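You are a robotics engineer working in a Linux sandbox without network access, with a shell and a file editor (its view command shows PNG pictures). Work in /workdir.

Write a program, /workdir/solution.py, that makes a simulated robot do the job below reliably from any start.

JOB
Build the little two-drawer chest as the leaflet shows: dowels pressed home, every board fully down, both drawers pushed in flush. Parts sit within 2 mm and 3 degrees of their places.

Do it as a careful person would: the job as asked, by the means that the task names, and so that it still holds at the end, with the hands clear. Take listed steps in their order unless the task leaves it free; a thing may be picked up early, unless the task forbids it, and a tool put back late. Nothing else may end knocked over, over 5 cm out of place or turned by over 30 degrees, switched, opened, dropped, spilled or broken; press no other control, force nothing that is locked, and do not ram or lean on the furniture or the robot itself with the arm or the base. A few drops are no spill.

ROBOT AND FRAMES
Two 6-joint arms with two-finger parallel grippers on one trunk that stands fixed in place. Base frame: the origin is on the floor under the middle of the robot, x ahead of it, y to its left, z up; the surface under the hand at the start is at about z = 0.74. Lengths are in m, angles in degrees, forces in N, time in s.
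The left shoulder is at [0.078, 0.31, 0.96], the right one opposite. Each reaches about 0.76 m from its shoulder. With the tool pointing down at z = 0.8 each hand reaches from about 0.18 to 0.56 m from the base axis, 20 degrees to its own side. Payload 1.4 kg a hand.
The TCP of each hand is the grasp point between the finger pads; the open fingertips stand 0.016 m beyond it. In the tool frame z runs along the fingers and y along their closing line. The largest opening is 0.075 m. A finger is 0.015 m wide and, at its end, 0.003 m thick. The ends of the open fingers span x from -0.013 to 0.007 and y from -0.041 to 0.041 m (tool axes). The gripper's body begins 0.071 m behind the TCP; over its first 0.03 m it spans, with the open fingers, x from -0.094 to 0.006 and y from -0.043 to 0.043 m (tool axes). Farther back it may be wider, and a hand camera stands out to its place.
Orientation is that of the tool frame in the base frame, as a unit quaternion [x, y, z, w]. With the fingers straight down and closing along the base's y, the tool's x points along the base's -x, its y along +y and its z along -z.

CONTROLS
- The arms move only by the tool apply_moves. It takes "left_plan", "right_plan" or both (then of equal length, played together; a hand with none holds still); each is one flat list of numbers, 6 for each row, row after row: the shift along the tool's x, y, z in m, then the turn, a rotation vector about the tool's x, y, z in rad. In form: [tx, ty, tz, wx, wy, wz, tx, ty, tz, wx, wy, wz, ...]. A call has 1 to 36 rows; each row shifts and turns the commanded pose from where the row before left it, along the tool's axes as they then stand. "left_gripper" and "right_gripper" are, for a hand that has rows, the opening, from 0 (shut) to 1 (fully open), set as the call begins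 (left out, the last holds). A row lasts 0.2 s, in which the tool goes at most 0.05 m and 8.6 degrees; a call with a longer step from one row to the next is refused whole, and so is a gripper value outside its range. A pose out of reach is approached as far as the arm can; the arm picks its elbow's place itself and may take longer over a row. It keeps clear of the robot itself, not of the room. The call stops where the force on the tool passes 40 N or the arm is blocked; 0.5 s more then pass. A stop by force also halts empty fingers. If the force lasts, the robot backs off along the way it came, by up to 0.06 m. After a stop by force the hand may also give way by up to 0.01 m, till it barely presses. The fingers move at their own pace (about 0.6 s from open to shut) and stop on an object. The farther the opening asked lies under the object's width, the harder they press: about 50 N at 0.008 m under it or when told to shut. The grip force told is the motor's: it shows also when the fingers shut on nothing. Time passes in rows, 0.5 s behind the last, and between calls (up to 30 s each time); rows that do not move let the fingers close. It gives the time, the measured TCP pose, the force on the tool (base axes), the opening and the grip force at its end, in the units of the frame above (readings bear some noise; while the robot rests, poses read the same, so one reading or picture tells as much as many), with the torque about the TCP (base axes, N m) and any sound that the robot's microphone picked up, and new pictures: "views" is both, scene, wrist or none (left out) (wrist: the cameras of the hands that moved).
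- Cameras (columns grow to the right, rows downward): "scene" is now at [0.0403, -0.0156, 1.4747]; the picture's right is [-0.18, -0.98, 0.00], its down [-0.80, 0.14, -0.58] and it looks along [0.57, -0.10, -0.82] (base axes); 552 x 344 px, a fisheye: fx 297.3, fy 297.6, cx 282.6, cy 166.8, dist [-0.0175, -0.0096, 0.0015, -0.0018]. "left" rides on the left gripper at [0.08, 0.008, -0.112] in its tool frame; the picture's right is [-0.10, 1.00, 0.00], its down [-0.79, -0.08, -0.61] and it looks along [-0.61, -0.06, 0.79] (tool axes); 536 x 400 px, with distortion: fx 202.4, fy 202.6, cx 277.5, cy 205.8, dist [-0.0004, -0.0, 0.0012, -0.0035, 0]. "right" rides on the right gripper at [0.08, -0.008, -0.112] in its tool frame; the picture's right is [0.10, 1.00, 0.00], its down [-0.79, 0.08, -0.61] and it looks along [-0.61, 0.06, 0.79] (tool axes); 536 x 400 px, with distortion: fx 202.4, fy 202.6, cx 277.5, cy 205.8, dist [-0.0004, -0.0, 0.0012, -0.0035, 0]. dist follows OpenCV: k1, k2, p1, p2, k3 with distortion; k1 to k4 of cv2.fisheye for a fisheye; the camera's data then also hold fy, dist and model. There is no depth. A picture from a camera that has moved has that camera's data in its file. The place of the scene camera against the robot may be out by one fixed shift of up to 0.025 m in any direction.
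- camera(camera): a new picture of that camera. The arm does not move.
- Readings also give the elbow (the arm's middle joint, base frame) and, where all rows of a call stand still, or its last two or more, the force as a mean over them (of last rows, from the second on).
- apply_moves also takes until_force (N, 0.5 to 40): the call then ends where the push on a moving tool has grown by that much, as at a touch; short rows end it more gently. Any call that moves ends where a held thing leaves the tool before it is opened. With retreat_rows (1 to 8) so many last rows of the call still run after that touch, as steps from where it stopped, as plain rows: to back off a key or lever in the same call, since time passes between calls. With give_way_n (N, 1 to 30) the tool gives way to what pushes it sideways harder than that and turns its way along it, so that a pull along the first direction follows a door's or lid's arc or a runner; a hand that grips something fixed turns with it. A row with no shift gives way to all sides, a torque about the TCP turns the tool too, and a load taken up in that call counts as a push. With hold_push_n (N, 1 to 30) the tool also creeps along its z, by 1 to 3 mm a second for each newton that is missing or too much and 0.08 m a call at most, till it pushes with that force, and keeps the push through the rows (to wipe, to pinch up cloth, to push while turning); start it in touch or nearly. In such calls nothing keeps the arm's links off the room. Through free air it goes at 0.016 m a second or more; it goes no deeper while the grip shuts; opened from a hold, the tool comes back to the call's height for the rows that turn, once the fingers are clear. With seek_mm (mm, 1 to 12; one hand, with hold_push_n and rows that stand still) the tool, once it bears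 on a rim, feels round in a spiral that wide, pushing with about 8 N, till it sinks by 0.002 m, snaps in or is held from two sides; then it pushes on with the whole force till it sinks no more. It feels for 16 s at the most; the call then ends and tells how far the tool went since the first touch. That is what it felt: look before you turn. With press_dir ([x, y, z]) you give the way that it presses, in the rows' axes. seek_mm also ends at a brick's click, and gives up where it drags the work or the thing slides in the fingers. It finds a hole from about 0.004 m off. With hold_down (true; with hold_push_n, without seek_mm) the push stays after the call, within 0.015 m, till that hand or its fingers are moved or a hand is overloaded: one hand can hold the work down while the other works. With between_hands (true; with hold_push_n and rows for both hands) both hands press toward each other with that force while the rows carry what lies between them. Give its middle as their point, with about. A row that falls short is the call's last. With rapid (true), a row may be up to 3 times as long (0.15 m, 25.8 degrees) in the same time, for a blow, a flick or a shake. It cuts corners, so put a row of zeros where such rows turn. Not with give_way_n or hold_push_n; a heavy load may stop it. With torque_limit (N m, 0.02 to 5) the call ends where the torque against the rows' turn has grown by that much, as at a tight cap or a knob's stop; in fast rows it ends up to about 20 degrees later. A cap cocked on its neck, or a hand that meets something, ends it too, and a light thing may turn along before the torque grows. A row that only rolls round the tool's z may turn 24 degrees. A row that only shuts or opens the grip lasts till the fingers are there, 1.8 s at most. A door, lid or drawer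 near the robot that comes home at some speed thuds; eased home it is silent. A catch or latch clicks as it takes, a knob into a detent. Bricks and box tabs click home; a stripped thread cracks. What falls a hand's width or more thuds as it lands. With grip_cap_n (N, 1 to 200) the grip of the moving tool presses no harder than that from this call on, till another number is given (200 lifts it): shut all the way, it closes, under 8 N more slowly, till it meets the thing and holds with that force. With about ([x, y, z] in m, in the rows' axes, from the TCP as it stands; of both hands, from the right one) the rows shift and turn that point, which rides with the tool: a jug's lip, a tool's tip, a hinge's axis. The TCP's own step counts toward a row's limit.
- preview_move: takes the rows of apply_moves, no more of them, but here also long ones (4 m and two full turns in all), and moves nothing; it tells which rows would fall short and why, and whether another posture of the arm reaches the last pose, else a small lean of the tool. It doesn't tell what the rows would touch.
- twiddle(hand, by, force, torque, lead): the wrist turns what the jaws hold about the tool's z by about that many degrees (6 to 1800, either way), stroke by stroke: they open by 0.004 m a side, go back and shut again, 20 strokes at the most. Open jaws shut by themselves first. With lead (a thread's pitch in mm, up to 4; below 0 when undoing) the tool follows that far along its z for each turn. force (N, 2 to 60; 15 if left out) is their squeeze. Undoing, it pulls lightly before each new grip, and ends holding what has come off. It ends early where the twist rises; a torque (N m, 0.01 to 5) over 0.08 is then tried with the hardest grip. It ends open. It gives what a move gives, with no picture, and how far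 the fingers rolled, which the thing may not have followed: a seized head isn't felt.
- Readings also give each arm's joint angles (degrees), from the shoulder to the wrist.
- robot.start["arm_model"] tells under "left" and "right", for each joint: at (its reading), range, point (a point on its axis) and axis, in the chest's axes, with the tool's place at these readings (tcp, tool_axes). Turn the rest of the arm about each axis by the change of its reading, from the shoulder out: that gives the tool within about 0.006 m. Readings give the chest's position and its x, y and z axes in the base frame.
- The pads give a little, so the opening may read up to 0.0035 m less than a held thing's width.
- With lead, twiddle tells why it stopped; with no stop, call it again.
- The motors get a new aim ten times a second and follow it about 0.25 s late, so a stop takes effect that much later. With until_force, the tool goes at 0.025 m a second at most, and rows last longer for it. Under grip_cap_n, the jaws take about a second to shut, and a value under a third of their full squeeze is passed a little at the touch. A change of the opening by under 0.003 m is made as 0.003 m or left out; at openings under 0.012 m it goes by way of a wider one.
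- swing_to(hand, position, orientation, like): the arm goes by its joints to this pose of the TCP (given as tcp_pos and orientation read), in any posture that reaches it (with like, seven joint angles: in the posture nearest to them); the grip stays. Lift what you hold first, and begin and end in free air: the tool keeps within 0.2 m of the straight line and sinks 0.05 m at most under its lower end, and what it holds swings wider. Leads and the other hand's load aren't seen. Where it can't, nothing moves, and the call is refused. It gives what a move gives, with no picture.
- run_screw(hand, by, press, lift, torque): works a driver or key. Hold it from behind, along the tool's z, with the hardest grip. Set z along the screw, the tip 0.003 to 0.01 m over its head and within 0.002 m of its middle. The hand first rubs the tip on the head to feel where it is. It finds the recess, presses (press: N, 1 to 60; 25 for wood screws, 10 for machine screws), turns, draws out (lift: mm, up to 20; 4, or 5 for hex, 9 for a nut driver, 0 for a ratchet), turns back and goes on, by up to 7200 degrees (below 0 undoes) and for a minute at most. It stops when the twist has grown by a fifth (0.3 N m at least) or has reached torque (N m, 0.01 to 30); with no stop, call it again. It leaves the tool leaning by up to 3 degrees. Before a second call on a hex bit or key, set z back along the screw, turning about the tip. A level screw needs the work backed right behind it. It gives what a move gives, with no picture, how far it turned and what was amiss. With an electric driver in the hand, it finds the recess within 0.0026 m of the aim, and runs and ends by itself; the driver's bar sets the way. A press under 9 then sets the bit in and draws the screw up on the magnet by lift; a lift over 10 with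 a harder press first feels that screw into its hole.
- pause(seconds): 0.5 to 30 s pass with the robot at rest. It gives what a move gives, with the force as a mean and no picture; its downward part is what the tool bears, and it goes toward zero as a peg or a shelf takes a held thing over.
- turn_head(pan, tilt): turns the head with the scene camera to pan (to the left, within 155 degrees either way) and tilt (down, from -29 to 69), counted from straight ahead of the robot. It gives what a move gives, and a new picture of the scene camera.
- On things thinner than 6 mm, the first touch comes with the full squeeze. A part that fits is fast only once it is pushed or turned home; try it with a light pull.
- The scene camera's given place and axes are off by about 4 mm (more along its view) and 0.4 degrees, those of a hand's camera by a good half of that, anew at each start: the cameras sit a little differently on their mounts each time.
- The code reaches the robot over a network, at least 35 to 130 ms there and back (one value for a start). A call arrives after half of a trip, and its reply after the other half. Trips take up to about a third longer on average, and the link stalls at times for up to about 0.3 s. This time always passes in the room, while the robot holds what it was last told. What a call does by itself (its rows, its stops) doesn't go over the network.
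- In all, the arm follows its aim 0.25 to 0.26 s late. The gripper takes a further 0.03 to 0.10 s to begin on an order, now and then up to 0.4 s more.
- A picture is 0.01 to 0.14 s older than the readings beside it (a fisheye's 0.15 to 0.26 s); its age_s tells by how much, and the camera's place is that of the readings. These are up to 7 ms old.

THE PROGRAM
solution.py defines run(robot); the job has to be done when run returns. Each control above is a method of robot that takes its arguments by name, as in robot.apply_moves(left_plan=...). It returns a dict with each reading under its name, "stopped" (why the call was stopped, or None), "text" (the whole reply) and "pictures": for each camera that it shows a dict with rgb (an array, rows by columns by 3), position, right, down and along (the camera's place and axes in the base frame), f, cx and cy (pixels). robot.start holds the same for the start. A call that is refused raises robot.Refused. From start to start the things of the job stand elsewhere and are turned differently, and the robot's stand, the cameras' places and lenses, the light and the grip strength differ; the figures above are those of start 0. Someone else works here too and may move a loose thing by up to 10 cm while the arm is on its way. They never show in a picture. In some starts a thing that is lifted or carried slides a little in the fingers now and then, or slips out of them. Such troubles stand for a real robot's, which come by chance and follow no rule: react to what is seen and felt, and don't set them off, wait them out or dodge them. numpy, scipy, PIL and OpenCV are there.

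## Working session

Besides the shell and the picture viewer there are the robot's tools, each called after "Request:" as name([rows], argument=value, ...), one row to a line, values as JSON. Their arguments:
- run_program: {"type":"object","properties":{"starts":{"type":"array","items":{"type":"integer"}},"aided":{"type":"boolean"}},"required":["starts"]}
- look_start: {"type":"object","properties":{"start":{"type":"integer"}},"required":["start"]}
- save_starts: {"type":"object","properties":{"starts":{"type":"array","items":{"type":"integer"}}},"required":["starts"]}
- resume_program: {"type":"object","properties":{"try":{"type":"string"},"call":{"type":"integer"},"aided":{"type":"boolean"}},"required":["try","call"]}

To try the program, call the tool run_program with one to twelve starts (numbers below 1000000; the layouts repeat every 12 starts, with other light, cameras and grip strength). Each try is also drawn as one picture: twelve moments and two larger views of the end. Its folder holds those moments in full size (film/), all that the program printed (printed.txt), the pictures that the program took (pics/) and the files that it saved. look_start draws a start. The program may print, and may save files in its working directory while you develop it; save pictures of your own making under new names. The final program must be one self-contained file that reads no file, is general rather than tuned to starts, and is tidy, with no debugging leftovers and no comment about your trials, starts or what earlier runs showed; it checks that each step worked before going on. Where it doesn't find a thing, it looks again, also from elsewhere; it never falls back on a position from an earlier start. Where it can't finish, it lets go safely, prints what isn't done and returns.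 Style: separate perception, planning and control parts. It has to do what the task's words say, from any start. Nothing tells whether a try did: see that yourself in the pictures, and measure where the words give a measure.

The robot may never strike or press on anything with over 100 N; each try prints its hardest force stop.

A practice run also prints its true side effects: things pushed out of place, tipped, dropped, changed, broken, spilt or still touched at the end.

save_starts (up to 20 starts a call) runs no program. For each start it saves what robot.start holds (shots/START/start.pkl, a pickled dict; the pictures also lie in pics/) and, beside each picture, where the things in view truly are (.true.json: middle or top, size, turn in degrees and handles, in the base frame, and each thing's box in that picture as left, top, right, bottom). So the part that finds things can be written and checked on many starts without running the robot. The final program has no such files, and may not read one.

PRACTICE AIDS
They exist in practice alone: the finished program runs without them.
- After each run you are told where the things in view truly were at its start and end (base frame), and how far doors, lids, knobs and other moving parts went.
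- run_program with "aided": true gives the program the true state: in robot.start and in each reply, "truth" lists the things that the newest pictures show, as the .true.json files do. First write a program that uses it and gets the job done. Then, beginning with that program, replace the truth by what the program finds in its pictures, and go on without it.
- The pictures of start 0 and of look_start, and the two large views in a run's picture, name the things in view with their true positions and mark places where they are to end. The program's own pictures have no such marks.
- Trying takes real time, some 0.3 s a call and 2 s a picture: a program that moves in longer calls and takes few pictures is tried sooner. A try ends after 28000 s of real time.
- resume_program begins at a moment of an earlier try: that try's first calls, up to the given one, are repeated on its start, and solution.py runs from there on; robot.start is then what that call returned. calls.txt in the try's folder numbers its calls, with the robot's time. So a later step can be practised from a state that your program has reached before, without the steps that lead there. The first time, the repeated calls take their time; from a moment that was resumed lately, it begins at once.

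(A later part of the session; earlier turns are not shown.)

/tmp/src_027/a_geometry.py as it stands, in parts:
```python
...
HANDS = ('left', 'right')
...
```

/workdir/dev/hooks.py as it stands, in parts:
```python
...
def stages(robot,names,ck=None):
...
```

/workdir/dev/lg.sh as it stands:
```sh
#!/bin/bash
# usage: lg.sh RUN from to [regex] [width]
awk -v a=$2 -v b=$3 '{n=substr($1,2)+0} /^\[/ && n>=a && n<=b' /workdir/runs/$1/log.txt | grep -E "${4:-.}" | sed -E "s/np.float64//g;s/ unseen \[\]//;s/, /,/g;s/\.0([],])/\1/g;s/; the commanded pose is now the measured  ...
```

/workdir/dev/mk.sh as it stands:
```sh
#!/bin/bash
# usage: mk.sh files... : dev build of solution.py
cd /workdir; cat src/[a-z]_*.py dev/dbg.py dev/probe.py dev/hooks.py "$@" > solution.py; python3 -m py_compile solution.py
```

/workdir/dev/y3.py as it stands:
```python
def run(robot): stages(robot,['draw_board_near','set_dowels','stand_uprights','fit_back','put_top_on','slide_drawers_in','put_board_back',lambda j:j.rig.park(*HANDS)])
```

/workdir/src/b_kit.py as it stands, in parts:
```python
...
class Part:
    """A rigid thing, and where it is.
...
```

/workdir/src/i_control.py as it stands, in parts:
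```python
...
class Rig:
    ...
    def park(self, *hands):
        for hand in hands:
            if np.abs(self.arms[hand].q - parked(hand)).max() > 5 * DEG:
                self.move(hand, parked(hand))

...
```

```bash
cd /workdir; grep checkpoint runs/027_start78/log.txt runs/027_start82/log.txt runs/027_start76/log.txt; grep -c refused runs/027_start78/log.txt; sed -n '650,654p' runs/027_start78/calls.txt | cut -c1-150; head -3 runs/027_start78/calls.txt | cut -c1-200; cat > dev/y4.py <<'EOF'
Part.errand=None
def run(robot): stages(robot,['fit_back','put_top_on','slide_drawers_in','put_board_back',lambda j:j.rig.park(*HANDS)],ck='027_start78/stand_uprights')
EOF
dev/mk.sh dev/y4.py
```

```text
runs/027_start78/log.txt:[49 117s] checkpoint draw_board_near
runs/027_start78/log.txt:[533 1056s] checkpoint set_dowels
runs/027_start78/log.txt:[651 1318s] checkpoint stand_uprights
runs/027_start82/log.txt:[50 111s] checkpoint draw_board_near
runs/027_start82/log.txt:[386 724s] checkpoint set_dowels
runs/027_start82/log.txt:[524 984s] checkpoint stand_uprights
runs/027_start82/log.txt:[608 1142s] checkpoint fit_back
runs/027_start82/log.txt:[646 1221s] checkpoint put_top_on
runs/027_start82/log.txt:[829 1600s] checkpoint slide_drawers_in
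runs/027_start76/log.txt:[50 113s] checkpoint draw_board_near
runs/027_start76/log.txt:[634 1298s] checkpoint set_dowels
runs/027_start76/log.txt:[727 1471s] checkpoint stand_uprights
runs/027_start76/log.txt:[802 1618s] checkpoint fit_back
runs/027_start76/log.txt:[833 1686s] checkpoint put_top_on
runs/027_start76/log.txt:[1087 2217s] checkpoint slide_drawers_in
runs/027_start76/log.txt:[1116 2274s] checkpoint put_board_back
runs/027_start76/log.txt:[1118 2284s] checkpoint <lambda>
0
650 1316.7 s apply_moves
651 1317.6 s apply_moves
652 1321.6 s apply_moves
653 1322.4 s apply_moves
654 1326.0 s apply_moves
1 2.9 s apply_moves
2 4.1 s turn_head
3 13.2 s apply_moves
```

Request:
resume_program(try="027_start78", call=651, aided=true)

```text
start 78: the program ran to its end; ended at 1962 s after 299 calls; force stops 0; side effects: none; picture: runs/028_start78/film.png
truly, at the start (base frame, m): chest plinth middle [0.588, -0.048, 0.757], turned -92.0 degrees; chest side middle [0.512, 0.234, 0.791], turned -92.0 degrees; chest partition middle [0.503, 0.14, 0.791], turned -92.0 degrees; chest side middle [0.511, 0.187, 0.791], turned -92.0 degrees; hardboard back middle [0.514, 0.277, 0.786], turned -2.0 degrees; chest top middle [0.403, -0.041, 0.794], turned -92.0 degrees; trinket drawer middle [0.401, -0.335, 0.785], turned -156.0 degrees; trinket drawer middle [0.58, -0.328, 0.785], turned -92.0 degrees; fluted dowel middle [0.42, -0.194, 0.753], turned 112.0 degrees; fluted dowel middle [0.537, -0.196, 0.753], turned 50.0 degrees; fluted dowel middle [0.682, -0.267, 0.75], turned -33.0 degrees; purple t-shirt middle [0.529, 0.457, 0.773], its own corners (two of the hem, then the upper outer ends) [[0.551, 0.401, 0.741], [0.504, 0.451, 0.741],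 [0.54, 0.563, 0.744], [0.565, 0.485, 0.741]], the middle of its top edge [0.559, 0.47, 0.802], 18% lying open; blue work board middle [0.503, -0.045, 0.757], turned -92.0 degrees; folded teal t-shirt middle [0.51, -0.583, 0.771], turned -89.0 degrees
truly, at the end (base frame, m): chest plinth middle [0.594, -0.042, 0.757], turned -91.0 degrees; chest side middle [0.596, 0.086, 0.808], turned -91.0 degrees; chest partition middle [0.587, -0.042, 0.808], turned -91.0 degrees; chest side middle [0.592, -0.17, 0.808], turned -91.0 degrees; chest top middle [0.593, -0.042, 0.861], turned -91.0 degrees; trinket drawer middle [0.577, 0.022, 0.802], turned -91.0 degrees; trinket drawer middle [0.575, -0.106, 0.802], turned -91.0 degrees; folded teal t-shirt middle [0.51, -0.583, 0.771], turned -89.0 degrees; purple t-shirt middle [0.529, 0.457, 0.773], its own corners (two of the hem, then the upper outer ends) [[0.551, 0.401, 0.741], [0.504, 0.451, 0.741], [0.54, 0.563, 0.744], [0.565, 0.485, 0.741]], the middle of its top edge [0.559, 0.47, 0.802], 18% lying open; folded teal t-shirt middle [0.518, -0.578, 0.75], turned -91.0 degrees
fit_back 743 1501; put_top_on 794 1600; slide_drawers_in 913 1886; put_board_back 948 1952; <lambda> 950 1961; calls 950 t 1961.3 cpu 40
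```

```bash
cd /workdir; dev/lg.sh 028_start78 650 950 'take|pass_on|hover|lower|glide|TROUBLE|misfit|both|slid|push|join|wary' 150
```

```text
672 both [[-57,231.2,23.7],[-24.1,-178.4,19.1]] {'left': [3,1,-2],'right': [10,-1,-5]}
673 both [[-73.6,230.9,24.2],[-40.6,-178.8,19.2]] {'left': [8,-1,-4],'right': [10,1,-4]}
674 both [[-87.3,231.8,24.1],[-54.4,-178.6,19.1]] {'left': [5,0,-5],'right': [9,0,-5]}
675 both [[-85.2,231.5,24],[-53.9,-178.5,19]] {'left': [0,2,-5],'right': [3,-2,0]}
681 == slid [370,-47.9] [373.2,-47.8] ([374,-45,749],[0,0,-2])
681 == take back ([-0.1,323.1,-0.1],[-0.1,-0.1,-0.1]) ([2.8,322.3,37],90,0) left -1.8 [-65.8,0,70.7] [ 0.21  0.   -0.98]
694 == pass_on back right -3.2 [72.8,-0,67.3] [-0.64  0.   -0.77]
720 hover back ([63.4,-9.2,101.4],[-2.3,-2.3,-89.6]) ([151.2,-1.7,138],1,3) q [13,46,55,68,-35,-65]
721 glide back [[6.9,114.4,-8.2],[8.1,-134.3,5.4]] [6,1,0]
722 glide back [[6.7,123,-4.2],[9.5,-125.7,8.5]] [-6,-2,-2]
723 glide back [[-1.7,123.5,-8.6],[6.7,-125.1,3.9]] [-5,-2,-1]
725 glide back [[-1,124.4,-11.4],[4.7,-124.2,2.9]] [5,1,0]
726 glide back [[-0.8,126.8,-11.8],[4,-121.9,-0.2]] [6,1,3]
727 glide back [[-1,126.8,-13.9],[-1.9,-121.9,-1.7]] [6,0,0]
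728 glide back [[1.3,125.1,-17.5],[-0.5,-123.6,-5.9]] [-6,0,-2]
730 glide back [[1.4,123.3,-17.4],[-0.5,-125.7,-15.6]] [6,1,0]
730 lower back 60.0 stays -0.8 ([57.5,-1.2,75.5],[-0.5,-0.2,-90.4]) [6,1,0]
732 glide back [[-0.5,124.3,-30.1],[0.1,-124.7,-30.4]] [0,0,0]
732 lower back 45.0 stays 0.5 ([56.8,-0.2,61.8],[0.2,-0.1,-89.9]) [0,0,0]
733 glide back [[-0.4,124.1,-51.4],[0,-124.9,-51.5]] [0,0,1]
733 lower back 25.0 stays -0.7 ([56.8,-0.4,40.6],[0.1,-0.1,-89.9]) [0,0,1]
734 glide back [[-0.1,124.8,-66.8],[0.4,-124.2,-67.4]] [-1,-1,1]
734 lower back 8.0 stays 0.6 ([57.1,0.3,24.9],[0.1,0.1,-89.9]) [-1,-1,1]
743 == misfit back 0.1 ([57.5,-0,17],[-0.3,0.3,-90.1]) ([144.9,6.1,54],0,0) chest ([87.7,5.3,0.6],[0,-0.2,0.6]) ([87.9,5.1,8],0,0)
743 == join back ([57.5,-0,17],[-0.3,0.3,-90.1]) ([144.9,6.1,54],0,0) ([87.7,5.3,0.6],[0,-0.2,0.6]) ([87.9,5.1,8],0,0)
743 == take top ([-115.6,39.1,25.2],[0,-0,12.5]) ([-114.5,40,45],12,0) right -1.4 [61.5,-9.4,32.9] [ 0.    0.59 -0.81]
784 hover top ([0.9,-0.2,103.7],[-0.1,-0.2,-0.1]) ([88.9,4.1,124],0,0) q [21,51,54,59,-32,-55]
785 lower top 1.7 stays 0.4 ([-0.8,0.2,93.6],[-0,0,0]) [2,0,-3]
794 == misfit top 0.4 ([-0.5,0.1,92.1],[-0,-0.2,-0.1]) ([86.9,5,112],0,0) chest ([88.1,5.3,0.4],[0.1,-0.2,0.7]) ([87.9,5.1,8],0,0)
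794 == join top ([-0.5,0.1,92.1],[-0,-0.2,-0.1]) ([86.9,5,112],0,0) ([88.1,5.3,0.4],[0.1,-0.2,0.7]) ([87.9,5.1,8],0,0)
794 == take drawer ([38,-280.6,0.1],[-0.1,-0.1,0.5]) ([85.8,-280.2,36],0,0) right -0.4 [4,0,71] [ 0.  0. -1.]
805 wary r [-108.2,-65.1,193.2]
812 hover drawer ([-194.7,-70.4,28.4],[-0.1,2.6,4.8]) ([-55.9,-61,62],5,3) q [47,19,112,52,-0,-38]
813 glide drawer ([-185.6,-71.6,28.8],[-0.3,2.6,4.8]) [-2,-2,-1]
814 glide drawer ([-181.6,-76.6,27.7],[0.1,2.3,5.6]) [1,3,-1]
815 glide drawer ([-172,-75.5,28.4],[0.1,2.3,4.7]) [-3,0,-1]
816 glide drawer ([-155.7,-66.4,29.5],[-0.3,3,1]) [-2,-3,-2]
817 glide drawer ([-127,-63.9,28.7],[-0.3,2.7,-0.2]) [-4,-2,-1]
818 glide drawer ([-122.5,-65.2,19.7],[-0.2,1.3,0]) [0,1,2]
819 glide drawer ([-122.2,-65.9,17.4],[-0.1,1,-0]) [-2,0,1]
820 glide drawer ([-96.5,-63.8,18],[-0.2,-0.4,-0.3]) [-3,-2,-1]
827 == push [29.2,29.9] ([-97.1,-63.2,17.3],[0.1,0.1,0.3]) ([40,-57.6,53],0,0) ([87.9,5.1,8],0,0)
828 wary l [-32.1,-1.6,120]
843 == push [3.3,0.3] ([-69.3,-64.2,17.1],[0.1,-0,-1.5]) ([69.1,-58.6,53],-1,0) ([87.9,5.1,8],0,0)
844 wary r [-17.9,-53.8,90.6]
853 == join drawer ([-67.8,-65.3,17.7],[0.1,0.2,0.1]) ([70.1,-58.6,53],0,0) ([88.7,4.8,0.3],[0,-0.5,0.5]) ([87.9,5.1,8],0,0)
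853 == take drawer ([-112.7,-249.6,0.1],[0.2,0.1,-63.5]) ([-92.9,-292.4,36],-64,0) right -1.5 [4,12.5,71] [ 0.  0. -1.]
854 wary r [-85.8,-230.1,121.9]
866 wary r [-112.3,74.8,177.9]
874 hover drawer ([-195.7,71.6,28.8],[0.4,2.2,-5]) ([-56.5,72.1,62],-5,2) q [59,48,66,70,0,-16]
875 glide drawer ([-184.4,69.8,28.7],[-0,2.3,-5.3]) [-4,-5,-1]
876 glide drawer ([-184.1,74.8,29.8],[-0.6,3,-5.1]) [-3,-6,-2]
877 glide drawer ([-174.8,73.5,28],[-0.5,2.9,-4.8]) [-4,-4,1]
878 glide drawer ([-172,72.6,27.9],[-0.1,2.6,-4.3]) [2,4,1]
879 glide drawer ([-151.3,65,30],[0.1,2.2,-0.3]) [1,1,-1]
880 glide drawer ([-126.6,63.8,27],[0,2.4,0.2]) [-5,-5,-2]
881 glide drawer ([-120.2,63.3,18.6],[0,0.8,0.2]) [2,4,0]
882 glide drawer ([-100.2,62.6,17],[0,0.4,-0]) [-6,-4,1]
889 == push [35.8,38] ([-104.7,62,17.5],[-0,0.3,1.1]) ([33.6,68.2,53],1,0) ([87.9,5.1,8],0,0)
902 == push [2.4,0.6] ([-69,64.1,17.2],[0.1,-0,-0.9]) ([68.7,68.4,53],-2,0) ([87.9,5.1,8],0,0)
913 == join drawer ([-67.7,62.4,17],[0,0.2,0.4]) ([70.7,68.5,53],0,0) ([88.2,5,0.5],[-0,-0.4,0.5]) ([88.9,5.1,8],0,0)
913 checkpoint slide_drawers_in
923 wary r [-60.7,-191.9,78]
932 both [[-37.7,234.1,24.4],[-65.2,-178.6,19.8]] {'left': [-9,-2,-2],'right': [-12,3,1]}
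933 both [[-31.1,233.8,24.4],[-58.6,-177.6,19.6]] {'left': [-10,0,0],'right': [-12,1,2]}
934 both [[-13.1,232.6,24.1],[-34.9,-179,19.8]] {'left': [-6,-1,3],'right': [-7,2,2]}
935 both [[3,234.9,24],[-20.2,-178,19.4]] {'left': [-12,0,2],'right': [-12,0,3]}
936 both [[18.9,235.2,23.9],[-5.1,-177.2,19.4]] {'left': [-12,0,3],'right': [-14,1,3]}
937 both [[41.3,236.4,24.1],[16.5,-175.8,19.6]] {'left': [-10,-1,0],'right': [-14,2,0]}
938 both [[57.2,237.5,24],[31.5,-175.6,19.4]] {'left': [-13,-1,0],'right': [-16,0,3]}
939 both [[77.7,237,23.8],[53.2,-175.3,19.5]] {'left': [-12,0,0],'right': [-12,1,0]}
940 both [[78.6,237.7,23.4],[54.2,-175.6,19.3]] {'left': [-14,-1,2],'right': [-16,2,2]}
941 both [[89.8,238,24],[69.8,-174.4,19.9]] {'left': [-6,-2,2],'right': [-7,1,-5]}
942 both [[88.4,237.6,23.7],[67.4,-174.4,19.1]] {'left': [-3,-1,1],'right': [0,0,-2]}
948 == slid [501,-47.9] [505.1,-48.5] ([506,-45,749],[0,0,-1])
```

```bash
cd /workdir; dev/mk.sh dev/y3.py
```

```text
(no output)
```

Request:
run_program(starts=[84,85,86,87,88,89,91,92,93,94,95], aided=true)

```text
start 84: the program ran to its end; ended at 1381 s after 713 calls; force stops 0; side effects: none; picture: runs/029_start84/film.png
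truly, at the start (base frame, m): chest plinth middle [0.62, 0.015, 0.757], turned -90.0 degrees; chest side middle [0.535, 0.294, 0.791], turned -90.0 degrees; chest partition middle [0.528, 0.2, 0.791], turned -90.0 degrees; chest side middle [0.535, 0.247, 0.791], turned -90.0 degrees; hardboard back middle [0.535, 0.337, 0.786], turned 0.0 degrees; chest top middle [0.435, 0.015, 0.794], turned -90.0 degrees; trinket drawer middle [0.451, -0.265, 0.785], turned -90.0 degrees; trinket drawer middle [0.623, -0.265, 0.785], turned -90.0 degrees; fluted dowel middle [0.67, -0.185, 0.753], turned -4.0 degrees; fluted dowel middle [0.534, -0.136, 0.753], turned 57.0 degrees; folded teal t-shirt middle [0.56, -0.483, 0.771], turned -89.0 degrees; folded teal t-shirt middle [0.569, -0.478, 0.75], turned -91.0 degrees; purple t-shirt middle [0.579, 0.558, 0.773], its own corners (two of the hem, then the upper outer ends) [[0.601, 0.501, 0.741], [0.554, 0.551, 0.741], [0.589, 0.663, 0.744], [0.615, 0.586, 0.741]], the middle of its top edge [0.609, 0.57, 0.802], 18% lying open
truly, at the end (base frame, m): chest plinth middle [0.483, 0.013, 0.757], turned -90.0 degrees; chest side middle [0.483, 0.14, 0.808], turned -90.0 degrees; chest partition middle [0.476, 0.013, 0.808], turned -90.0 degrees; chest side middle [0.483, -0.115, 0.808], turned -90.0 degrees; hardboard back middle [0.39, 0.335, 0.786], turned 0.0 degrees; chest top middle [0.296, 0.045, 0.794], turned -90.0 degrees; trinket drawer middle [0.319, -0.309, 0.785], turned -90.0 degrees; trinket drawer middle [0.484, -0.267, 0.785], turned -90.0 degrees; folded teal t-shirt middle [0.56, -0.483, 0.771], turned -89.0 degrees; purple t-shirt middle [0.579, 0.558, 0.773], its own corners (two of the hem, then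 the upper outer ends) [[0.601, 0.501, 0.741], [0.554, 0.551, 0.741], [0.589, 0.663, 0.744], [0.615, 0.586, 0.741]], the middle of its top edge [0.609, 0.57, 0.802], 18% lying open; folded teal t-shirt middle [0.569, -0.478, 0.75], turned -91.0 degrees
draw_board_near 57 128; set_dowels 530 1009; stand_uprights 631 1221; FAILED fit_back n.py", line 3085, in g
    r=f(self,*a,**k)
  File "solution.py", line 1988, in relocate
    raise Trouble(f'the {part.name} is nowhere to be seen')
<run_path>.Trouble: the back is nowhere to be seen

calls 713 t 1381.0 cpu 80

start 85: the program ran to its end; ended at 1306 s after 661 calls; force stops 0; side effects: none; picture: runs/029_start85/film.png
truly, at the start (base frame, m): chest plinth middle [0.585, 0.1, 0.757], turned -90.0 degrees; chest side middle [0.5, 0.379, 0.791], turned -90.0 degrees; chest partition middle [0.493, 0.285, 0.791], turned -90.0 degrees; chest side middle [0.5, 0.332, 0.791], turned -90.0 degrees; hardboard back middle [0.5, 0.422, 0.786], turned 0.0 degrees; chest top middle [0.4, 0.1, 0.794], turned -90.0 degrees; trinket drawer middle [0.415, -0.18, 0.785], turned -90.0 degrees; trinket drawer middle [0.56, -0.184, 0.785], turned 174.0 degrees; fluted dowel middle [0.445, -0.107, 0.753], turned 38.0 degrees; fluted dowel middle [0.377, -0.053, 0.753], turned 71.0 degrees; fluted dowel middle [0.698, 0.02, 0.744], turned 135.0 degrees; fluted dowel middle [0.385, -0.107, 0.753], turned -83.0 degrees; blue work board middle [0.5, 0.1, 0.757], turned -90.0 degrees; purple t-shirt middle [0.529, 0.608, 0.773], its own corners (two of the hem, then the upper outer ends) [[0.551, 0.551, 0.741], [0.504, 0.601, 0.741], [0.539, 0.713, 0.744], [0.565, 0.636, 0.741]], the middle of its top edge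 [0.559, 0.62, 0.802], 18% lying open; folded teal t-shirt middle [0.51, -0.433, 0.771], turned -89.0 degrees; folded teal t-shirt middle [0.518, -0.428, 0.75], turned -91.0 degrees
truly, at the end (base frame, m): chest plinth middle [0.471, 0.1, 0.757], turned -90.0 degrees; chest side middle [0.471, 0.227, 0.808], turned -90.0 degrees; chest partition middle [0.464, 0.1, 0.808], turned -90.0 degrees; chest side middle [0.471, -0.027, 0.808], turned -90.0 degrees; hardboard back middle [0.386, 0.421, 0.786], turned 0.0 degrees; chest top middle [0.286, 0.099, 0.794], turned -90.0 degrees; trinket drawer middle [0.253, -0.213, 0.785], turned -109.0 degrees; trinket drawer middle [0.447, -0.185, 0.785], turned 174.0 degrees; blue work board middle [0.386, 0.099, 0.757], turned -90.0 degrees; purple t-shirt middle [0.529, 0.608, 0.773], its own corners (two of the hem, then the upper outer ends) [[0.551, 0.551, 0.741], [0.504, 0.601, 0.741], [0.539, 0.713, 0.744], [0.565, 0.636, 0.741]], the middle of its top edge [0.559, 0.62, 0.802], 18% lying open; folded teal t-shirt middle [0.51, -0.433, 0.771], turned -89.0 degrees; folded teal t-shirt middle [0.518, -0.428, 0.75], turned -91.0 degrees
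draw_board_near 52 118; set_dowels 534 1064; stand_uprights 619 1238; FAILED fit_back k(back)
    ~~~~~~~~~~~~~~^^^^^^
  File "solution.py", line 2632, in take_back
    raise Trouble('no hand can bring the back to its place')
<run_path>.Trouble: no hand can bring the back to its place

calls 661 t 1305.6 cpu 88

start 86: the program ran to its end; ended at 2104 s after 1039 calls; force stops 0; side effects: none; picture: runs/029_start86/film.png
truly, at the start (base frame, m): chest plinth middle [0.585, 0.2, 0.757], turned -90.0 degrees; chest side middle [0.5, 0.479, 0.791], turned -90.0 degrees; chest partition middle [0.493, 0.385, 0.791], turned -90.0 degrees; chest side middle [0.5, 0.432, 0.791], turned -90.0 degrees; hardboard back middle [0.5, 0.522, 0.786], turned 0.0 degrees; chest top middle [0.4, 0.2, 0.794], turned -90.0 degrees; trinket drawer middle [0.394, -0.1, 0.785], turned -7.0 degrees; trinket drawer middle [0.587, -0.08, 0.785], turned -90.0 degrees; fluted dowel middle [0.48, 0.022, 0.767], turned -76.0 degrees; fluted dowel middle [0.58, 0.053, 0.753], turned 52.0 degrees; folded teal t-shirt middle [0.51, -0.333, 0.771], turned -89.0 degrees; folded teal t-shirt middle [0.518, -0.328, 0.75], turned -91.0 degrees; purple t-shirt middle [0.529, 0.707, 0.773], its own corners (two of the hem, then the upper outer ends) [[0.551, 0.651, 0.741], [0.504, 0.701, 0.741], [0.54, 0.813, 0.744], [0.565, 0.735, 0.741]], the middle of its top edge [0.559, 0.72, 0.802], 18% lying open
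truly, at the end (base frame, m): chest plinth middle [0.597, 0.201, 0.757], turned -90.0 degrees; chest side middle [0.596, 0.328, 0.808], turned -90.0 degrees; chest partition middle [0.591, 0.2, 0.808], turned -90.0 degrees; chest side middle [0.598, 0.073, 0.808], turned -90.0 degrees; chest top middle [0.597, 0.201, 0.861], turned -90.0 degrees; trinket drawer middle [0.58, 0.137, 0.802], turned -90.0 degrees; trinket drawer middle [0.579, 0.264, 0.802], turned -89.0 degrees; purple t-shirt middle [0.529, 0.707, 0.773], its own corners (two of the hem, then the upper outer ends) [[0.551, 0.651, 0.741], [0.504, 0.701, 0.741], [0.54, 0.813, 0.744], [0.565, 0.735, 0.741]], the middle of its top edge [0.559, 0.72, 0.802], 18% lying open; folded teal t-shirt middle [0.51, -0.333, 0.771], turned -89.0 degrees; folded teal t-shirt middle [0.518, -0.328, 0.75], turned -91.0 degrees
draw_board_near 52 116; set_dowels 627 1270; stand_uprights 706 1422; fit_back 789 1586; put_top_on 820 1647; slide_drawers_in 1005 2035; put_board_back 1037 2094; <lambda> 1039 2104; calls 1039 t 2103.5 cpu 124

start 87: the program ran to its end; ended at 1629 s after 722 calls; force stops 0; side effects: dc drawer1 on the floor; picture: runs/029_start87/film.png
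truly, at the start (base frame, m): chest plinth middle [0.6, 0.041, 0.757], turned -90.0 degrees; chest side middle [0.516, 0.32, 0.791], turned -90.0 degrees; chest partition middle [0.509, 0.226, 0.791], turned -90.0 degrees; chest side middle [0.516, 0.273, 0.791], turned -90.0 degrees; hardboard back middle [0.516, 0.363, 0.786], turned 0.0 degrees; chest top middle [0.415, 0.041, 0.794], turned -90.0 degrees; trinket drawer middle [0.447, -0.275, 0.785], turned -91.0 degrees; trinket drawer middle [0.601, -0.239, 0.785], turned -90.0 degrees; fluted dowel middle [0.508, -0.168, 0.753], turned -148.0 degrees; fluted dowel middle [0.691, -0.105, 0.753], turned 167.0 degrees; fluted dowel middle [0.457, -0.179, 0.753], turned -43.0 degrees; fluted dowel middle [0.396, -0.113, 0.753], turned 98.0 degrees; folded teal t-shirt middle [0.51, -0.483, 0.771], turned -89.0 degrees; folded teal t-shirt middle [0.519, -0.478, 0.75], turned -91.0 degrees; purple t-shirt middle [0.529, 0.558, 0.773], its own corners (two of the hem, then the upper outer ends) [[0.551, 0.501, 0.741], [0.504, 0.551, 0.741], [0.539, 0.663, 0.744], [0.565, 0.586, 0.741]], the middle of its top edge [0.559, 0.57, 0.802], 18% lying open
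truly, at the end (base frame, m): chest plinth middle [0.51, 0.039, 0.757], turned -90.0 degrees; chest side middle [0.427, 0.319, 0.791], turned -90.0 degrees; chest partition middle [0.42, 0.225, 0.791], turned -90.0 degrees; chest side middle [0.427, 0.272, 0.791], turned -91.0 degrees; hardboard back middle [0.427, 0.362, 0.786], turned 0.0 degrees; chest top middle [0.328, 0.039, 0.794], turned -88.0 degrees; trinket drawer middle [0.357, -0.275, 0.785], turned -92.0 degrees; fluted dowel middle [0.467, -0.088, 0.77], turned -26.0 degrees; fluted dowel middle [0.541, 0.167, 0.77], turned -66.0 degrees; fluted dowel middle [0.469, 0.167, 0.77], turned -24.0 degrees; fluted dowel middle [0.539, -0.088, 0.77], turned -22.0 degrees; fluted dowel middle [0.541, 0.039, 0.77], turned -73.0 degrees; fluted dowel middle [0.438, 0.011, 0.753], turned 0.0 degrees; blue work board middle [0.425, 0.04, 0.757], turned -90.0 degrees; purple t-shirt middle [0.529, 0.558, 0.773], its own corners (two of the hem, then the upper outer ends) [[0.551, 0.501, 0.741], [0.504, 0.551, 0.741], [0.539, 0.663, 0.744], [0.565, 0.586, 0.741]], the middle of its top edge [0.559, 0.57, 0.802], 18% lying open; chest leaflet middle [0.84, 0.024, 0.873], turned -89.0 degrees
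draw_board_near 55 122; FAILED set_dowels 
    return self.take_next()
           ~~~~~~~~~~~~~~^^
  File "solution.py", line 2378, in take_next
    raise Trouble('no loose dowel can be taken')
<run_path>.Trouble: no loose dowel can be taken

calls 722 t 1629.4 cpu 169

start 88: the program ran to its end; ended at 2089 s after 999 calls; force stops 0; side effects: none; picture: runs/029_start88/film.png
truly, at the start (base frame, m): chest plinth middle [0.584, 0.198, 0.757], turned -89.0 degrees; chest side middle [0.493, 0.475, 0.791], turned -89.0 degrees; chest partition middle [0.488, 0.381, 0.791], turned -89.0 degrees; chest side middle [0.494, 0.428, 0.791], turned -89.0 degrees; hardboard back middle [0.492, 0.518, 0.786], turned 1.0 degrees; chest top middle [0.399, 0.193, 0.794], turned -89.0 degrees; trinket drawer middle [0.377, -0.116, 0.785], turned -76.0 degrees; trinket drawer middle [0.542, -0.086, 0.785], turned 17.0 degrees; fluted dowel middle [0.437, -0.013, 0.753], turned 87.0 degrees; fluted dowel middle [0.398, -0.015, 0.753], turned -171.0 degrees; fluted dowel middle [0.474, 0.041, 0.753], turned 84.0 degrees; fluted dowel middle [0.702, 0.056, 0.744], turned -166.0 degrees; blue work board middle [0.499, 0.196, 0.757], turned -89.0 degrees; folded teal t-shirt middle [0.51, -0.333, 0.771], turned -89.0 degrees; folded teal t-shirt middle [0.518, -0.328, 0.75], turned -91.0 degrees
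truly, at the end (base frame, m): chest plinth middle [0.586, 0.197, 0.757], turned -89.0 degrees; chest side middle [0.585, 0.325, 0.808], turned -89.0 degrees; chest partition middle [0.58, 0.197, 0.808], turned -90.0 degrees; chest side middle [0.588, 0.069, 0.808], turned -89.0 degrees; chest top middle [0.586, 0.197, 0.861], turned -89.0 degrees; trinket drawer middle [0.57, 0.133, 0.802], turned -90.0 degrees; trinket drawer middle [0.568, 0.26, 0.802], turned -90.0 degrees; folded teal t-shirt middle [0.51, -0.333, 0.771], turned -89.0 degrees; purple t-shirt middle [0.529, 0.707, 0.773], its own corners (two of the hem, then the upper outer ends) [[0.551, 0.651, 0.741], [0.504, 0.701, 0.741], [0.54, 0.813, 0.744], [0.565, 0.735, 0.741]], the middle of its top edge [0.559, 0.72, 0.802], 18% lying open; folded teal t-shirt middle [0.518, -0.328, 0.75], turned -91.0 degrees
draw_board_near 56 123; set_dowels 535 1095; stand_uprights 641 1308; fit_back 712 1452; put_top_on 740 1508; slide_drawers_in 967 2023; put_board_back 997 2078; <lambda> 999 2089; calls 999 t 2088.7 cpu 115

start 89: the program ran to its end; ended at 2040 s after 1007 calls; force stops 0; side effects: none; picture: runs/029_start89/film.png
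truly, at the start (base frame, m): chest plinth middle [0.597, 0.155, 0.757], turned -91.0 degrees; chest side middle [0.518, 0.436, 0.791], turned -91.0 degrees; chest partition middle [0.51, 0.342, 0.791], turned -91.0 degrees; chest side middle [0.517, 0.389, 0.791], turned -91.0 degrees; hardboard back middle [0.519, 0.479, 0.786], turned -1.0 degrees; chest top middle [0.412, 0.159, 0.794], turned -91.0 degrees; trinket drawer middle [0.421, -0.121, 0.785], turned -91.0 degrees; trinket drawer middle [0.613, -0.173, 0.785], turned -96.0 degrees; fluted dowel middle [0.408, -0.019, 0.767], turned -91.0 degrees; fluted dowel middle [0.487, -0.048, 0.753], turned 76.0 degrees; fluted dowel middle [0.585, -0.045, 0.753], turned 76.0 degrees; fluted dowel middle [0.497, 0.025, 0.753], turned 10.0 degrees; blue work board middle [0.512, 0.157, 0.757], turned -91.0 degrees; folded teal t-shirt middle [0.51, -0.383, 0.771], turned -89.0 degrees; folded teal t-shirt middle [0.518, -0.378, 0.75], turned -91.0 degrees
truly, at the end (base frame, m): chest plinth middle [0.589, 0.155, 0.757], turned -91.0 degrees; chest side middle [0.592, 0.283, 0.808], turned -92.0 degrees; chest partition middle [0.582, 0.155, 0.808], turned -92.0 degrees; chest side middle [0.586, 0.027, 0.808], turned -91.0 degrees; chest top middle [0.589, 0.155, 0.861], turned -91.0 degrees; trinket drawer middle [0.57, 0.092, 0.802], turned -91.0 degrees; trinket drawer middle [0.573, 0.22, 0.802], turned -92.0 degrees; folded teal t-shirt middle [0.51, -0.383, 0.771], turned -89.0 degrees; purple t-shirt middle [0.529, 0.657, 0.773], its own corners (two of the hem, then the upper outer ends) [[0.551, 0.601, 0.741], [0.504, 0.651, 0.741], [0.54, 0.763, 0.744], [0.565, 0.685, 0.741]], the middle of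 its top edge [0.559, 0.67, 0.802], 18% lying open; folded teal t-shirt middle [0.518, -0.378, 0.75], turned -91.0 degrees
draw_board_near 50 113; set_dowels 595 1193; stand_uprights 723 1436; fit_back 794 1575; put_top_on 825 1644; slide_drawers_in 975 1974; put_board_back 1005 2030; <lambda> 1007 2040; calls 1007 t 2040.2 cpu 123

start 91: the program ran to its end; ended at 1887 s after 985 calls; force stops 7, the hardest at 42 N; side effects: dc drawer1 is still touched; picture: runs/029_start91/film.png
truly, at the start (base frame, m): chest plinth middle [0.571, 0.168, 0.757], turned -89.0 degrees; chest side middle [0.482, 0.446, 0.791], turned -89.0 degrees; chest partition middle [0.477, 0.352, 0.791], turned -89.0 degrees; chest side middle [0.483, 0.399, 0.791], turned -89.0 degrees; hardboard back middle [0.482, 0.489, 0.786], turned 1.0 degrees; chest top middle [0.386, 0.166, 0.794], turned -89.0 degrees; trinket drawer middle [0.404, -0.114, 0.785], turned -89.0 degrees; trinket drawer middle [0.607, -0.119, 0.785], turned -146.0 degrees; fluted dowel middle [0.395, -0.045, 0.753], turned 62.0 degrees; fluted dowel middle [0.659, -0.006, 0.753], turned -97.0 degrees; fluted dowel middle [0.436, 0.008, 0.753], turned -91.0 degrees; fluted dowel middle [0.678, 0.117, 0.744], turned 14.0 degrees; fluted dowel middle [0.416, -0.034, 0.753], turned 76.0 degrees; blue work board middle [0.486, 0.167, 0.757], turned -89.0 degrees; folded teal t-shirt middle [0.51, -0.383, 0.771], turned -89.0 degrees; folded teal t-shirt middle [0.518, -0.378, 0.75], turned -91.0 degrees
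truly, at the end (base frame, m): chest plinth middle [0.462, 0.169, 0.757], turned -88.0 degrees; chest side middle [0.459, 0.297, 0.808], turned -89.0 degrees; chest partition middle [0.456, 0.17, 0.808], turned -89.0 degrees; chest side middle [0.465, 0.041, 0.808], turned -88.0 degrees; hardboard back middle [0.519, 0.17, 0.803], turned -89.0 degrees; chest top middle [0.297, 0.248, 0.796], turned -73.0 degrees; trinket drawer middle [0.444, 0.234, 0.803], turned -89.0 degrees; trinket drawer middle [0.316, 0.099, 0.824], turned -83.0 degrees; blue work board middle [0.374, 0.167, 0.757], turned -89.0 degrees; purple t-shirt middle [0.529, 0.658, 0.773], its own corners (two of the hem, then the upper outer ends) [[0.551, 0.601, 0.741], [0.504, 0.651, 0.741], [0.539, 0.763, 0.744], [0.565, 0.686, 0.741]], the middle of its top edge [0.559, 0.67, 0.802], 18% lying open
draw_board_near 56 120; set_dowels 517 1000; stand_uprights 608 1188; fit_back 678 1330; put_top_on 724 1408; FAILED slide_drawers_in ise Trouble(fault)
<run_path>.Trouble: stopped in row 4 (right hand): the force on the tool passed its limit at 41 N (the readings are from after the stop); the commanded pose is now the measured one

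calls 985 t 1886.9 cpu 114

start 92: the program ran to its end; ended at 1995 s after 991 calls; force stops 0; side effects: none; picture: runs/029_start92/film.png
truly, at the start (base frame, m): chest plinth middle [0.6, -0.011, 0.757], turned -91.0 degrees; chest side middle [0.521, 0.269, 0.791], turned -91.0 degrees; chest partition middle [0.512, 0.175, 0.791], turned -91.0 degrees; chest side middle [0.52, 0.222, 0.791], turned -91.0 degrees; hardboard back middle [0.521, 0.312, 0.786], turned -1.0 degrees; chest top middle [0.415, -0.008, 0.794], turned -91.0 degrees; trinket drawer middle [0.425, -0.288, 0.785], turned -91.0 degrees; trinket drawer middle [0.568, -0.29, 0.785], turned 178.0 degrees; fluted dowel middle [0.651, -0.227, 0.753], turned 147.0 degrees; purple t-shirt middle [0.529, 0.508, 0.773], its own corners (two of the hem, then the upper outer ends) [[0.551, 0.451, 0.741], [0.504, 0.501, 0.741], [0.539, 0.613, 0.744], [0.565, 0.536, 0.741]], the middle of its top edge [0.559, 0.52, 0.802], 18% lying open; folded teal t-shirt middle [0.51, -0.533, 0.771], turned -89.0 degrees; folded teal t-shirt middle [0.519, -0.528, 0.75], turned -91.0 degrees
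truly, at the end (base frame, m): chest plinth middle [0.599, -0.011, 0.757], turned -91.0 degrees; chest side middle [0.602, 0.116, 0.808], turned -92.0 degrees; chest partition middle [0.592, -0.011, 0.808], turned -91.0 degrees; chest side middle [0.597, -0.139, 0.808], turned -91.0 degrees; chest top middle [0.599, -0.011, 0.861], turned -91.0 degrees; trinket drawer middle [0.58, -0.075, 0.802], turned -91.0 degrees; trinket drawer middle [0.583, 0.053, 0.802], turned -92.0 degrees; folded teal t-shirt middle [0.51, -0.533, 0.771], turned -89.0 degrees; purple t-shirt middle [0.529, 0.508, 0.773], its own corners (two of the hem, then the upper outer ends) [[0.551, 0.451, 0.741], [0.504, 0.501, 0.741], [0.539, 0.613, 0.744], [0.565, 0.536, 0.741]], the middle of its top edge [0.559, 0.52, 0.802], 18% lying open; folded teal t-shirt middle [0.519, -0.528, 0.75], turned -91.0 degrees
draw_board_near 55 122; set_dowels 508 952; stand_uprights 661 1250; fit_back 750 1430; put_top_on 782 1505; slide_drawers_in 957 1926; put_board_back 989 1985; <lambda> 991 1995; calls 991 t 1994.8 cpu 120

start 93: the program ran to its end; ended at 2174 s after 1104 calls; force stops 0; side effects: none; picture: runs/029_start93/film.png
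truly, at the start (base frame, m): chest plinth middle [0.585, 0.1, 0.757], turned -90.0 degrees; chest side middle [0.5, 0.379, 0.791], turned -90.0 degrees; chest partition middle [0.494, 0.285, 0.791], turned -90.0 degrees; chest side middle [0.5, 0.332, 0.791], turned -90.0 degrees; hardboard back middle [0.5, 0.422, 0.786], turned 0.0 degrees; chest top middle [0.4, 0.1, 0.794], turned -90.0 degrees; trinket drawer middle [0.415, -0.18, 0.785], turned -90.0 degrees; trinket drawer middle [0.582, -0.2, 0.785], turned 78.0 degrees; fluted dowel middle [0.492, -0.018, 0.753], turned -57.0 degrees; fluted dowel middle [0.442, -0.048, 0.753], turned -50.0 degrees; fluted dowel middle [0.478, -0.049, 0.753], turned 87.0 degrees; fluted dowel middle [0.522, -0.103, 0.753], turned 95.0 degrees; folded teal t-shirt middle [0.51, -0.433, 0.771], turned -89.0 degrees; folded teal t-shirt middle [0.518, -0.428, 0.75], turned -91.0 degrees; blue work board middle [0.5, 0.1, 0.757], turned -90.0 degrees
truly, at the end (base frame, m): chest plinth middle [0.587, 0.101, 0.757], turned -90.0 degrees; chest side middle [0.586, 0.229, 0.808], turned -90.0 degrees; chest partition middle [0.58, 0.101, 0.808], turned -90.0 degrees; chest side middle [0.587, -0.027, 0.808], turned -90.0 degrees; chest top middle [0.586, 0.101, 0.861], turned -90.0 degrees; trinket drawer middle [0.568, 0.037, 0.802], turned -88.0 degrees; trinket drawer middle [0.568, 0.165, 0.802], turned -90.0 degrees; folded teal t-shirt middle [0.51, -0.433, 0.771], turned -89.0 degrees; purple t-shirt middle [0.529, 0.607, 0.773], its own corners (two of the hem, then the upper outer ends) [[0.551, 0.551, 0.741], [0.504, 0.601, 0.741], [0.54, 0.713, 0.744], [0.565, 0.635, 0.741]], the middle of its top edge [0.559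, 0.62, 0.802], 18% lying open; folded teal t-shirt middle [0.518, -0.428, 0.75], turned -91.0 degrees
draw_board_near 59 123; set_dowels 486 940; stand_uprights 682 1288; fit_back 891 1722; put_top_on 918 1780; slide_drawers_in 1071 2107; put_board_back 1102 2165; <lambda> 1104 2174; calls 1104 t 2174.2 cpu 126

start 94: the program ran to its end; ended at 1005 s after 532 calls; force stops 1, the hardest at 40 N; side effects: dc middle is still touched; picture: runs/029_start94/film.png
truly, at the start (base frame, m): chest plinth middle [0.585, -0.05, 0.757], turned -90.0 degrees; chest side middle [0.5, 0.229, 0.791], turned -90.0 degrees; chest partition middle [0.493, 0.135, 0.791], turned -90.0 degrees; chest side middle [0.5, 0.182, 0.791], turned -90.0 degrees; hardboard back middle [0.5, 0.272, 0.786], turned 0.0 degrees; chest top middle [0.4, -0.05, 0.794], turned -90.0 degrees; trinket drawer middle [0.397, -0.354, 0.785], turned -157.0 degrees; trinket drawer middle [0.687, -0.346, 0.785], turned -104.0 degrees; fluted dowel middle [0.416, -0.201, 0.753], turned -71.0 degrees; fluted dowel middle [0.44, -0.228, 0.767], turned -90.0 degrees; fluted dowel middle [0.498, -0.277, 0.753], turned -57.0 degrees; fluted dowel middle [0.557, -0.292, 0.753], turned -79.0 degrees; fluted dowel middle [0.707, -0.133, 0.744], turned -21.0 degrees; purple t-shirt middle [0.529, 0.457, 0.773], its own corners (two of the hem, then the upper outer ends) [[0.551, 0.401, 0.741], [0.504, 0.451, 0.741], [0.54, 0.563, 0.744], [0.565, 0.485, 0.741]], the middle of its top edge [0.559, 0.47, 0.802], 18% lying open; blue work board middle [0.5, -0.05, 0.757], turned -90.0 degrees; folded teal t-shirt middle [0.51, -0.583, 0.771], turned -89.0 degrees
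truly, at the end (base frame, m): chest plinth middle [0.499, -0.047, 0.757], turned -90.0 degrees; chest partition middle [0.461, -0.025, 0.836], turned -90.0 degrees; chest side middle [0.412, 0.184, 0.791], turned -90.0 degrees; hardboard back middle [0.412, 0.274, 0.786], turned 0.0 degrees; chest top middle [0.315, -0.017, 0.794], turned -90.0 degrees; trinket drawer middle [0.311, -0.352, 0.785], turned -157.0 degrees; trinket drawer middle [0.613, -0.341, 0.784], turned -107.0 degrees; fluted dowel middle [0.529, -0.174, 0.77], turned 19.0 degrees; fluted dowel middle [0.457, -0.175, 0.77], turned -150.0 degrees; fluted dowel middle [0.528, 0.081, 0.77], turned 44.0 degrees; fluted dowel middle [0.456, 0.08, 0.77], turned 53.0 degrees; blue work board middle [0.413, -0.048, 0.757], turned -90.0 degrees; folded teal t-shirt middle [0.51, -0.583, 0.771], turned -89.0 degrees; folded teal t-shirt middle [0.518, -0.578, 0.75], turned -91.0 degrees; chest leaflet middle [0.824, -0.024, 0.873], turned -90.0 degrees
draw_board_near 50 111; set_dowels 499 942; FAILED stand_uprights File "solution.py", line 3085, in g
    r=f(self,*a,**k)
  File "solution.py", line 1806, in move
    raise Trouble(f'the {hand} hand does not reach')
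<run_path>.Trouble: the left hand does not reach

calls 532 t 1005.3 cpu 49

start 95: the program ran to its end; ended at 1143 s after 603 calls; force stops 0; side effects: dc dowel4 is still touched; picture: runs/029_start95/film.png
truly, at the start (base frame, m): chest plinth middle [0.635, -0.05, 0.757], turned -90.0 degrees; chest side middle [0.55, 0.229, 0.791], turned -90.0 degrees; chest partition middle [0.543, 0.135, 0.791], turned -90.0 degrees; chest side middle [0.55, 0.182, 0.791], turned -90.0 degrees; hardboard back middle [0.55, 0.272, 0.786], turned 0.0 degrees; chest top middle [0.45, -0.05, 0.794], turned -90.0 degrees; trinket drawer middle [0.424, -0.352, 0.785], turned -138.0 degrees; trinket drawer middle [0.642, -0.362, 0.785], turned -101.0 degrees; fluted dowel middle [0.703, -0.229, 0.753], turned -54.0 degrees; fluted dowel middle [0.45, -0.205, 0.753], turned 82.0 degrees; fluted dowel middle [0.743, -0.127, 0.744], turned 2.0 degrees; purple t-shirt middle [0.579, 0.457, 0.773], its own corners (two of the hem, then the upper outer ends) [[0.601, 0.401, 0.741], [0.554, 0.451, 0.741], [0.59, 0.563, 0.744], [0.615, 0.485, 0.741]], the middle of its top edge [0.609, 0.47, 0.802], 18% lying open; folded teal t-shirt middle [0.56, -0.583, 0.771], turned -89.0 degrees; folded teal t-shirt middle [0.568, -0.578, 0.75], turned -91.0 degrees
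truly, at the end (base frame, m): chest plinth middle [0.503, -0.05, 0.757], turned -90.0 degrees; chest side middle [0.418, 0.229, 0.791], turned -90.0 degrees; chest partition middle [0.411, 0.135, 0.791], turned -90.0 degrees; chest side middle [0.418, 0.182, 0.791], turned -90.0 degrees; hardboard back middle [0.418, 0.272, 0.786], turned 0.0 degrees; chest top middle [0.32, -0.02, 0.794], turned -90.0 degrees; trinket drawer middle [0.292, -0.351, 0.785], turned -138.0 degrees; trinket drawer middle [0.51, -0.362, 0.785], turned -101.0 degrees; fluted dowel middle [0.461, -0.05, 0.77], turned -45.0 degrees; fluted dowel middle [0.461, 0.077, 0.77], turned -45.0 degrees; fluted dowel middle [0.533, 0.077, 0.77], turned -10.0 degrees; fluted dowel middle [0.533, -0.178, 0.77], turned -41.0 degrees; fluted dowel middle [0.423, -0.081, 0.926], turned -33.0 degrees; fluted dowel middle [0.461, -0.178, 0.77], turned 161.0 degrees; blue work board middle [0.418, -0.05, 0.757], turned -90.0 degrees
draw_board_near 55 121; FAILED set_dowels kages/numpy/_core/_methods.py", line 47, in _amin
    return umr_minimum(a, axis, None, out, keepdims, initial, where)
ValueError: zero-size array to reduction operation minimum which has no identity

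calls 603 t 1143.2 cpu 65
```

```bash
cd /workdir; ls; ls runs | tail -30; wc -l src/*.py; cat dev/lg.sh; cat dev/ed.py
```

```text
__pycache__
dev
pics
runs
shots
solution.py
src
start0
tmp
024_start51
024_start53
024_start54
024_start58
024_start59
025_start61
025_start63
025_start65
025_start66
025_start68
025_start71
026_start0
027_start72
027_start73
027_start76
027_start78
027_start82
027_start83
028_start78
029_start84
029_start85
029_start86
029_start87
029_start88
029_start89
029_start91
029_start92
029_start93
029_start94
029_start95
   114 src/a_geometry.py
   171 src/b_kit.py
   148 src/c_arm.py
   391 src/d_vision.py
    97 src/e_calibration.py
   235 src/f_search.py
   168 src/g_grips.py
   377 src/h_planner.py
   229 src/i_control.py
   167 src/j_survey.py
   182 src/k_board.py
   281 src/l_dowels.py
   184 src/m_carcass.py
   143 src/n_drawers.py
   110 src/z_job.py
    20 src/zz_run.py
  3017 total
#!/bin/bash
# usage: lg.sh RUN from to [regex] [width]
awk -v a=$2 -v b=$3 '{n=substr($1,2)+0} /^\[/ && n>=a && n<=b' /workdir/runs/$1/log.txt | grep -E "${4:-.}" | sed -E "s/np.float64//g;s/ unseen \[\]//;s/, /,/g;s/\.0([],])/\1/g;s/; the commanded pose is now the measured one//g;s/the (left|right) tool went since the first touch/went/;s/,'stopped in row [0-9]+ \((left|right) hand\)': '[^']*'//;s/it sank and bears again,or is held from two sides/SANK/;s/stopped in row/row/;s/^\[([0-9]+) [0-9]+s\]/\1/" | cut -c1-${5:-190}
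def sub(f,a,b):
    f='/workdir/'+f; s=open(f).read(); assert a in s,(f,a); open(f,'w').write(s.replace(a,b,1))
def cut(f,a,b,new):
    f='/workdir/'+f; s=open(f).read(); i=s.index(a); j=s.index(b,i) if b else len(s); open(f,'w').write(s[:i]+new+s[j:])
import glob as _g
for _f in _g.glob('/workdir/src/[a-z]_*.py'): globals()[_f.split('/')[-1][0].upper()]='src/'+_f.split('/')[-1]
```

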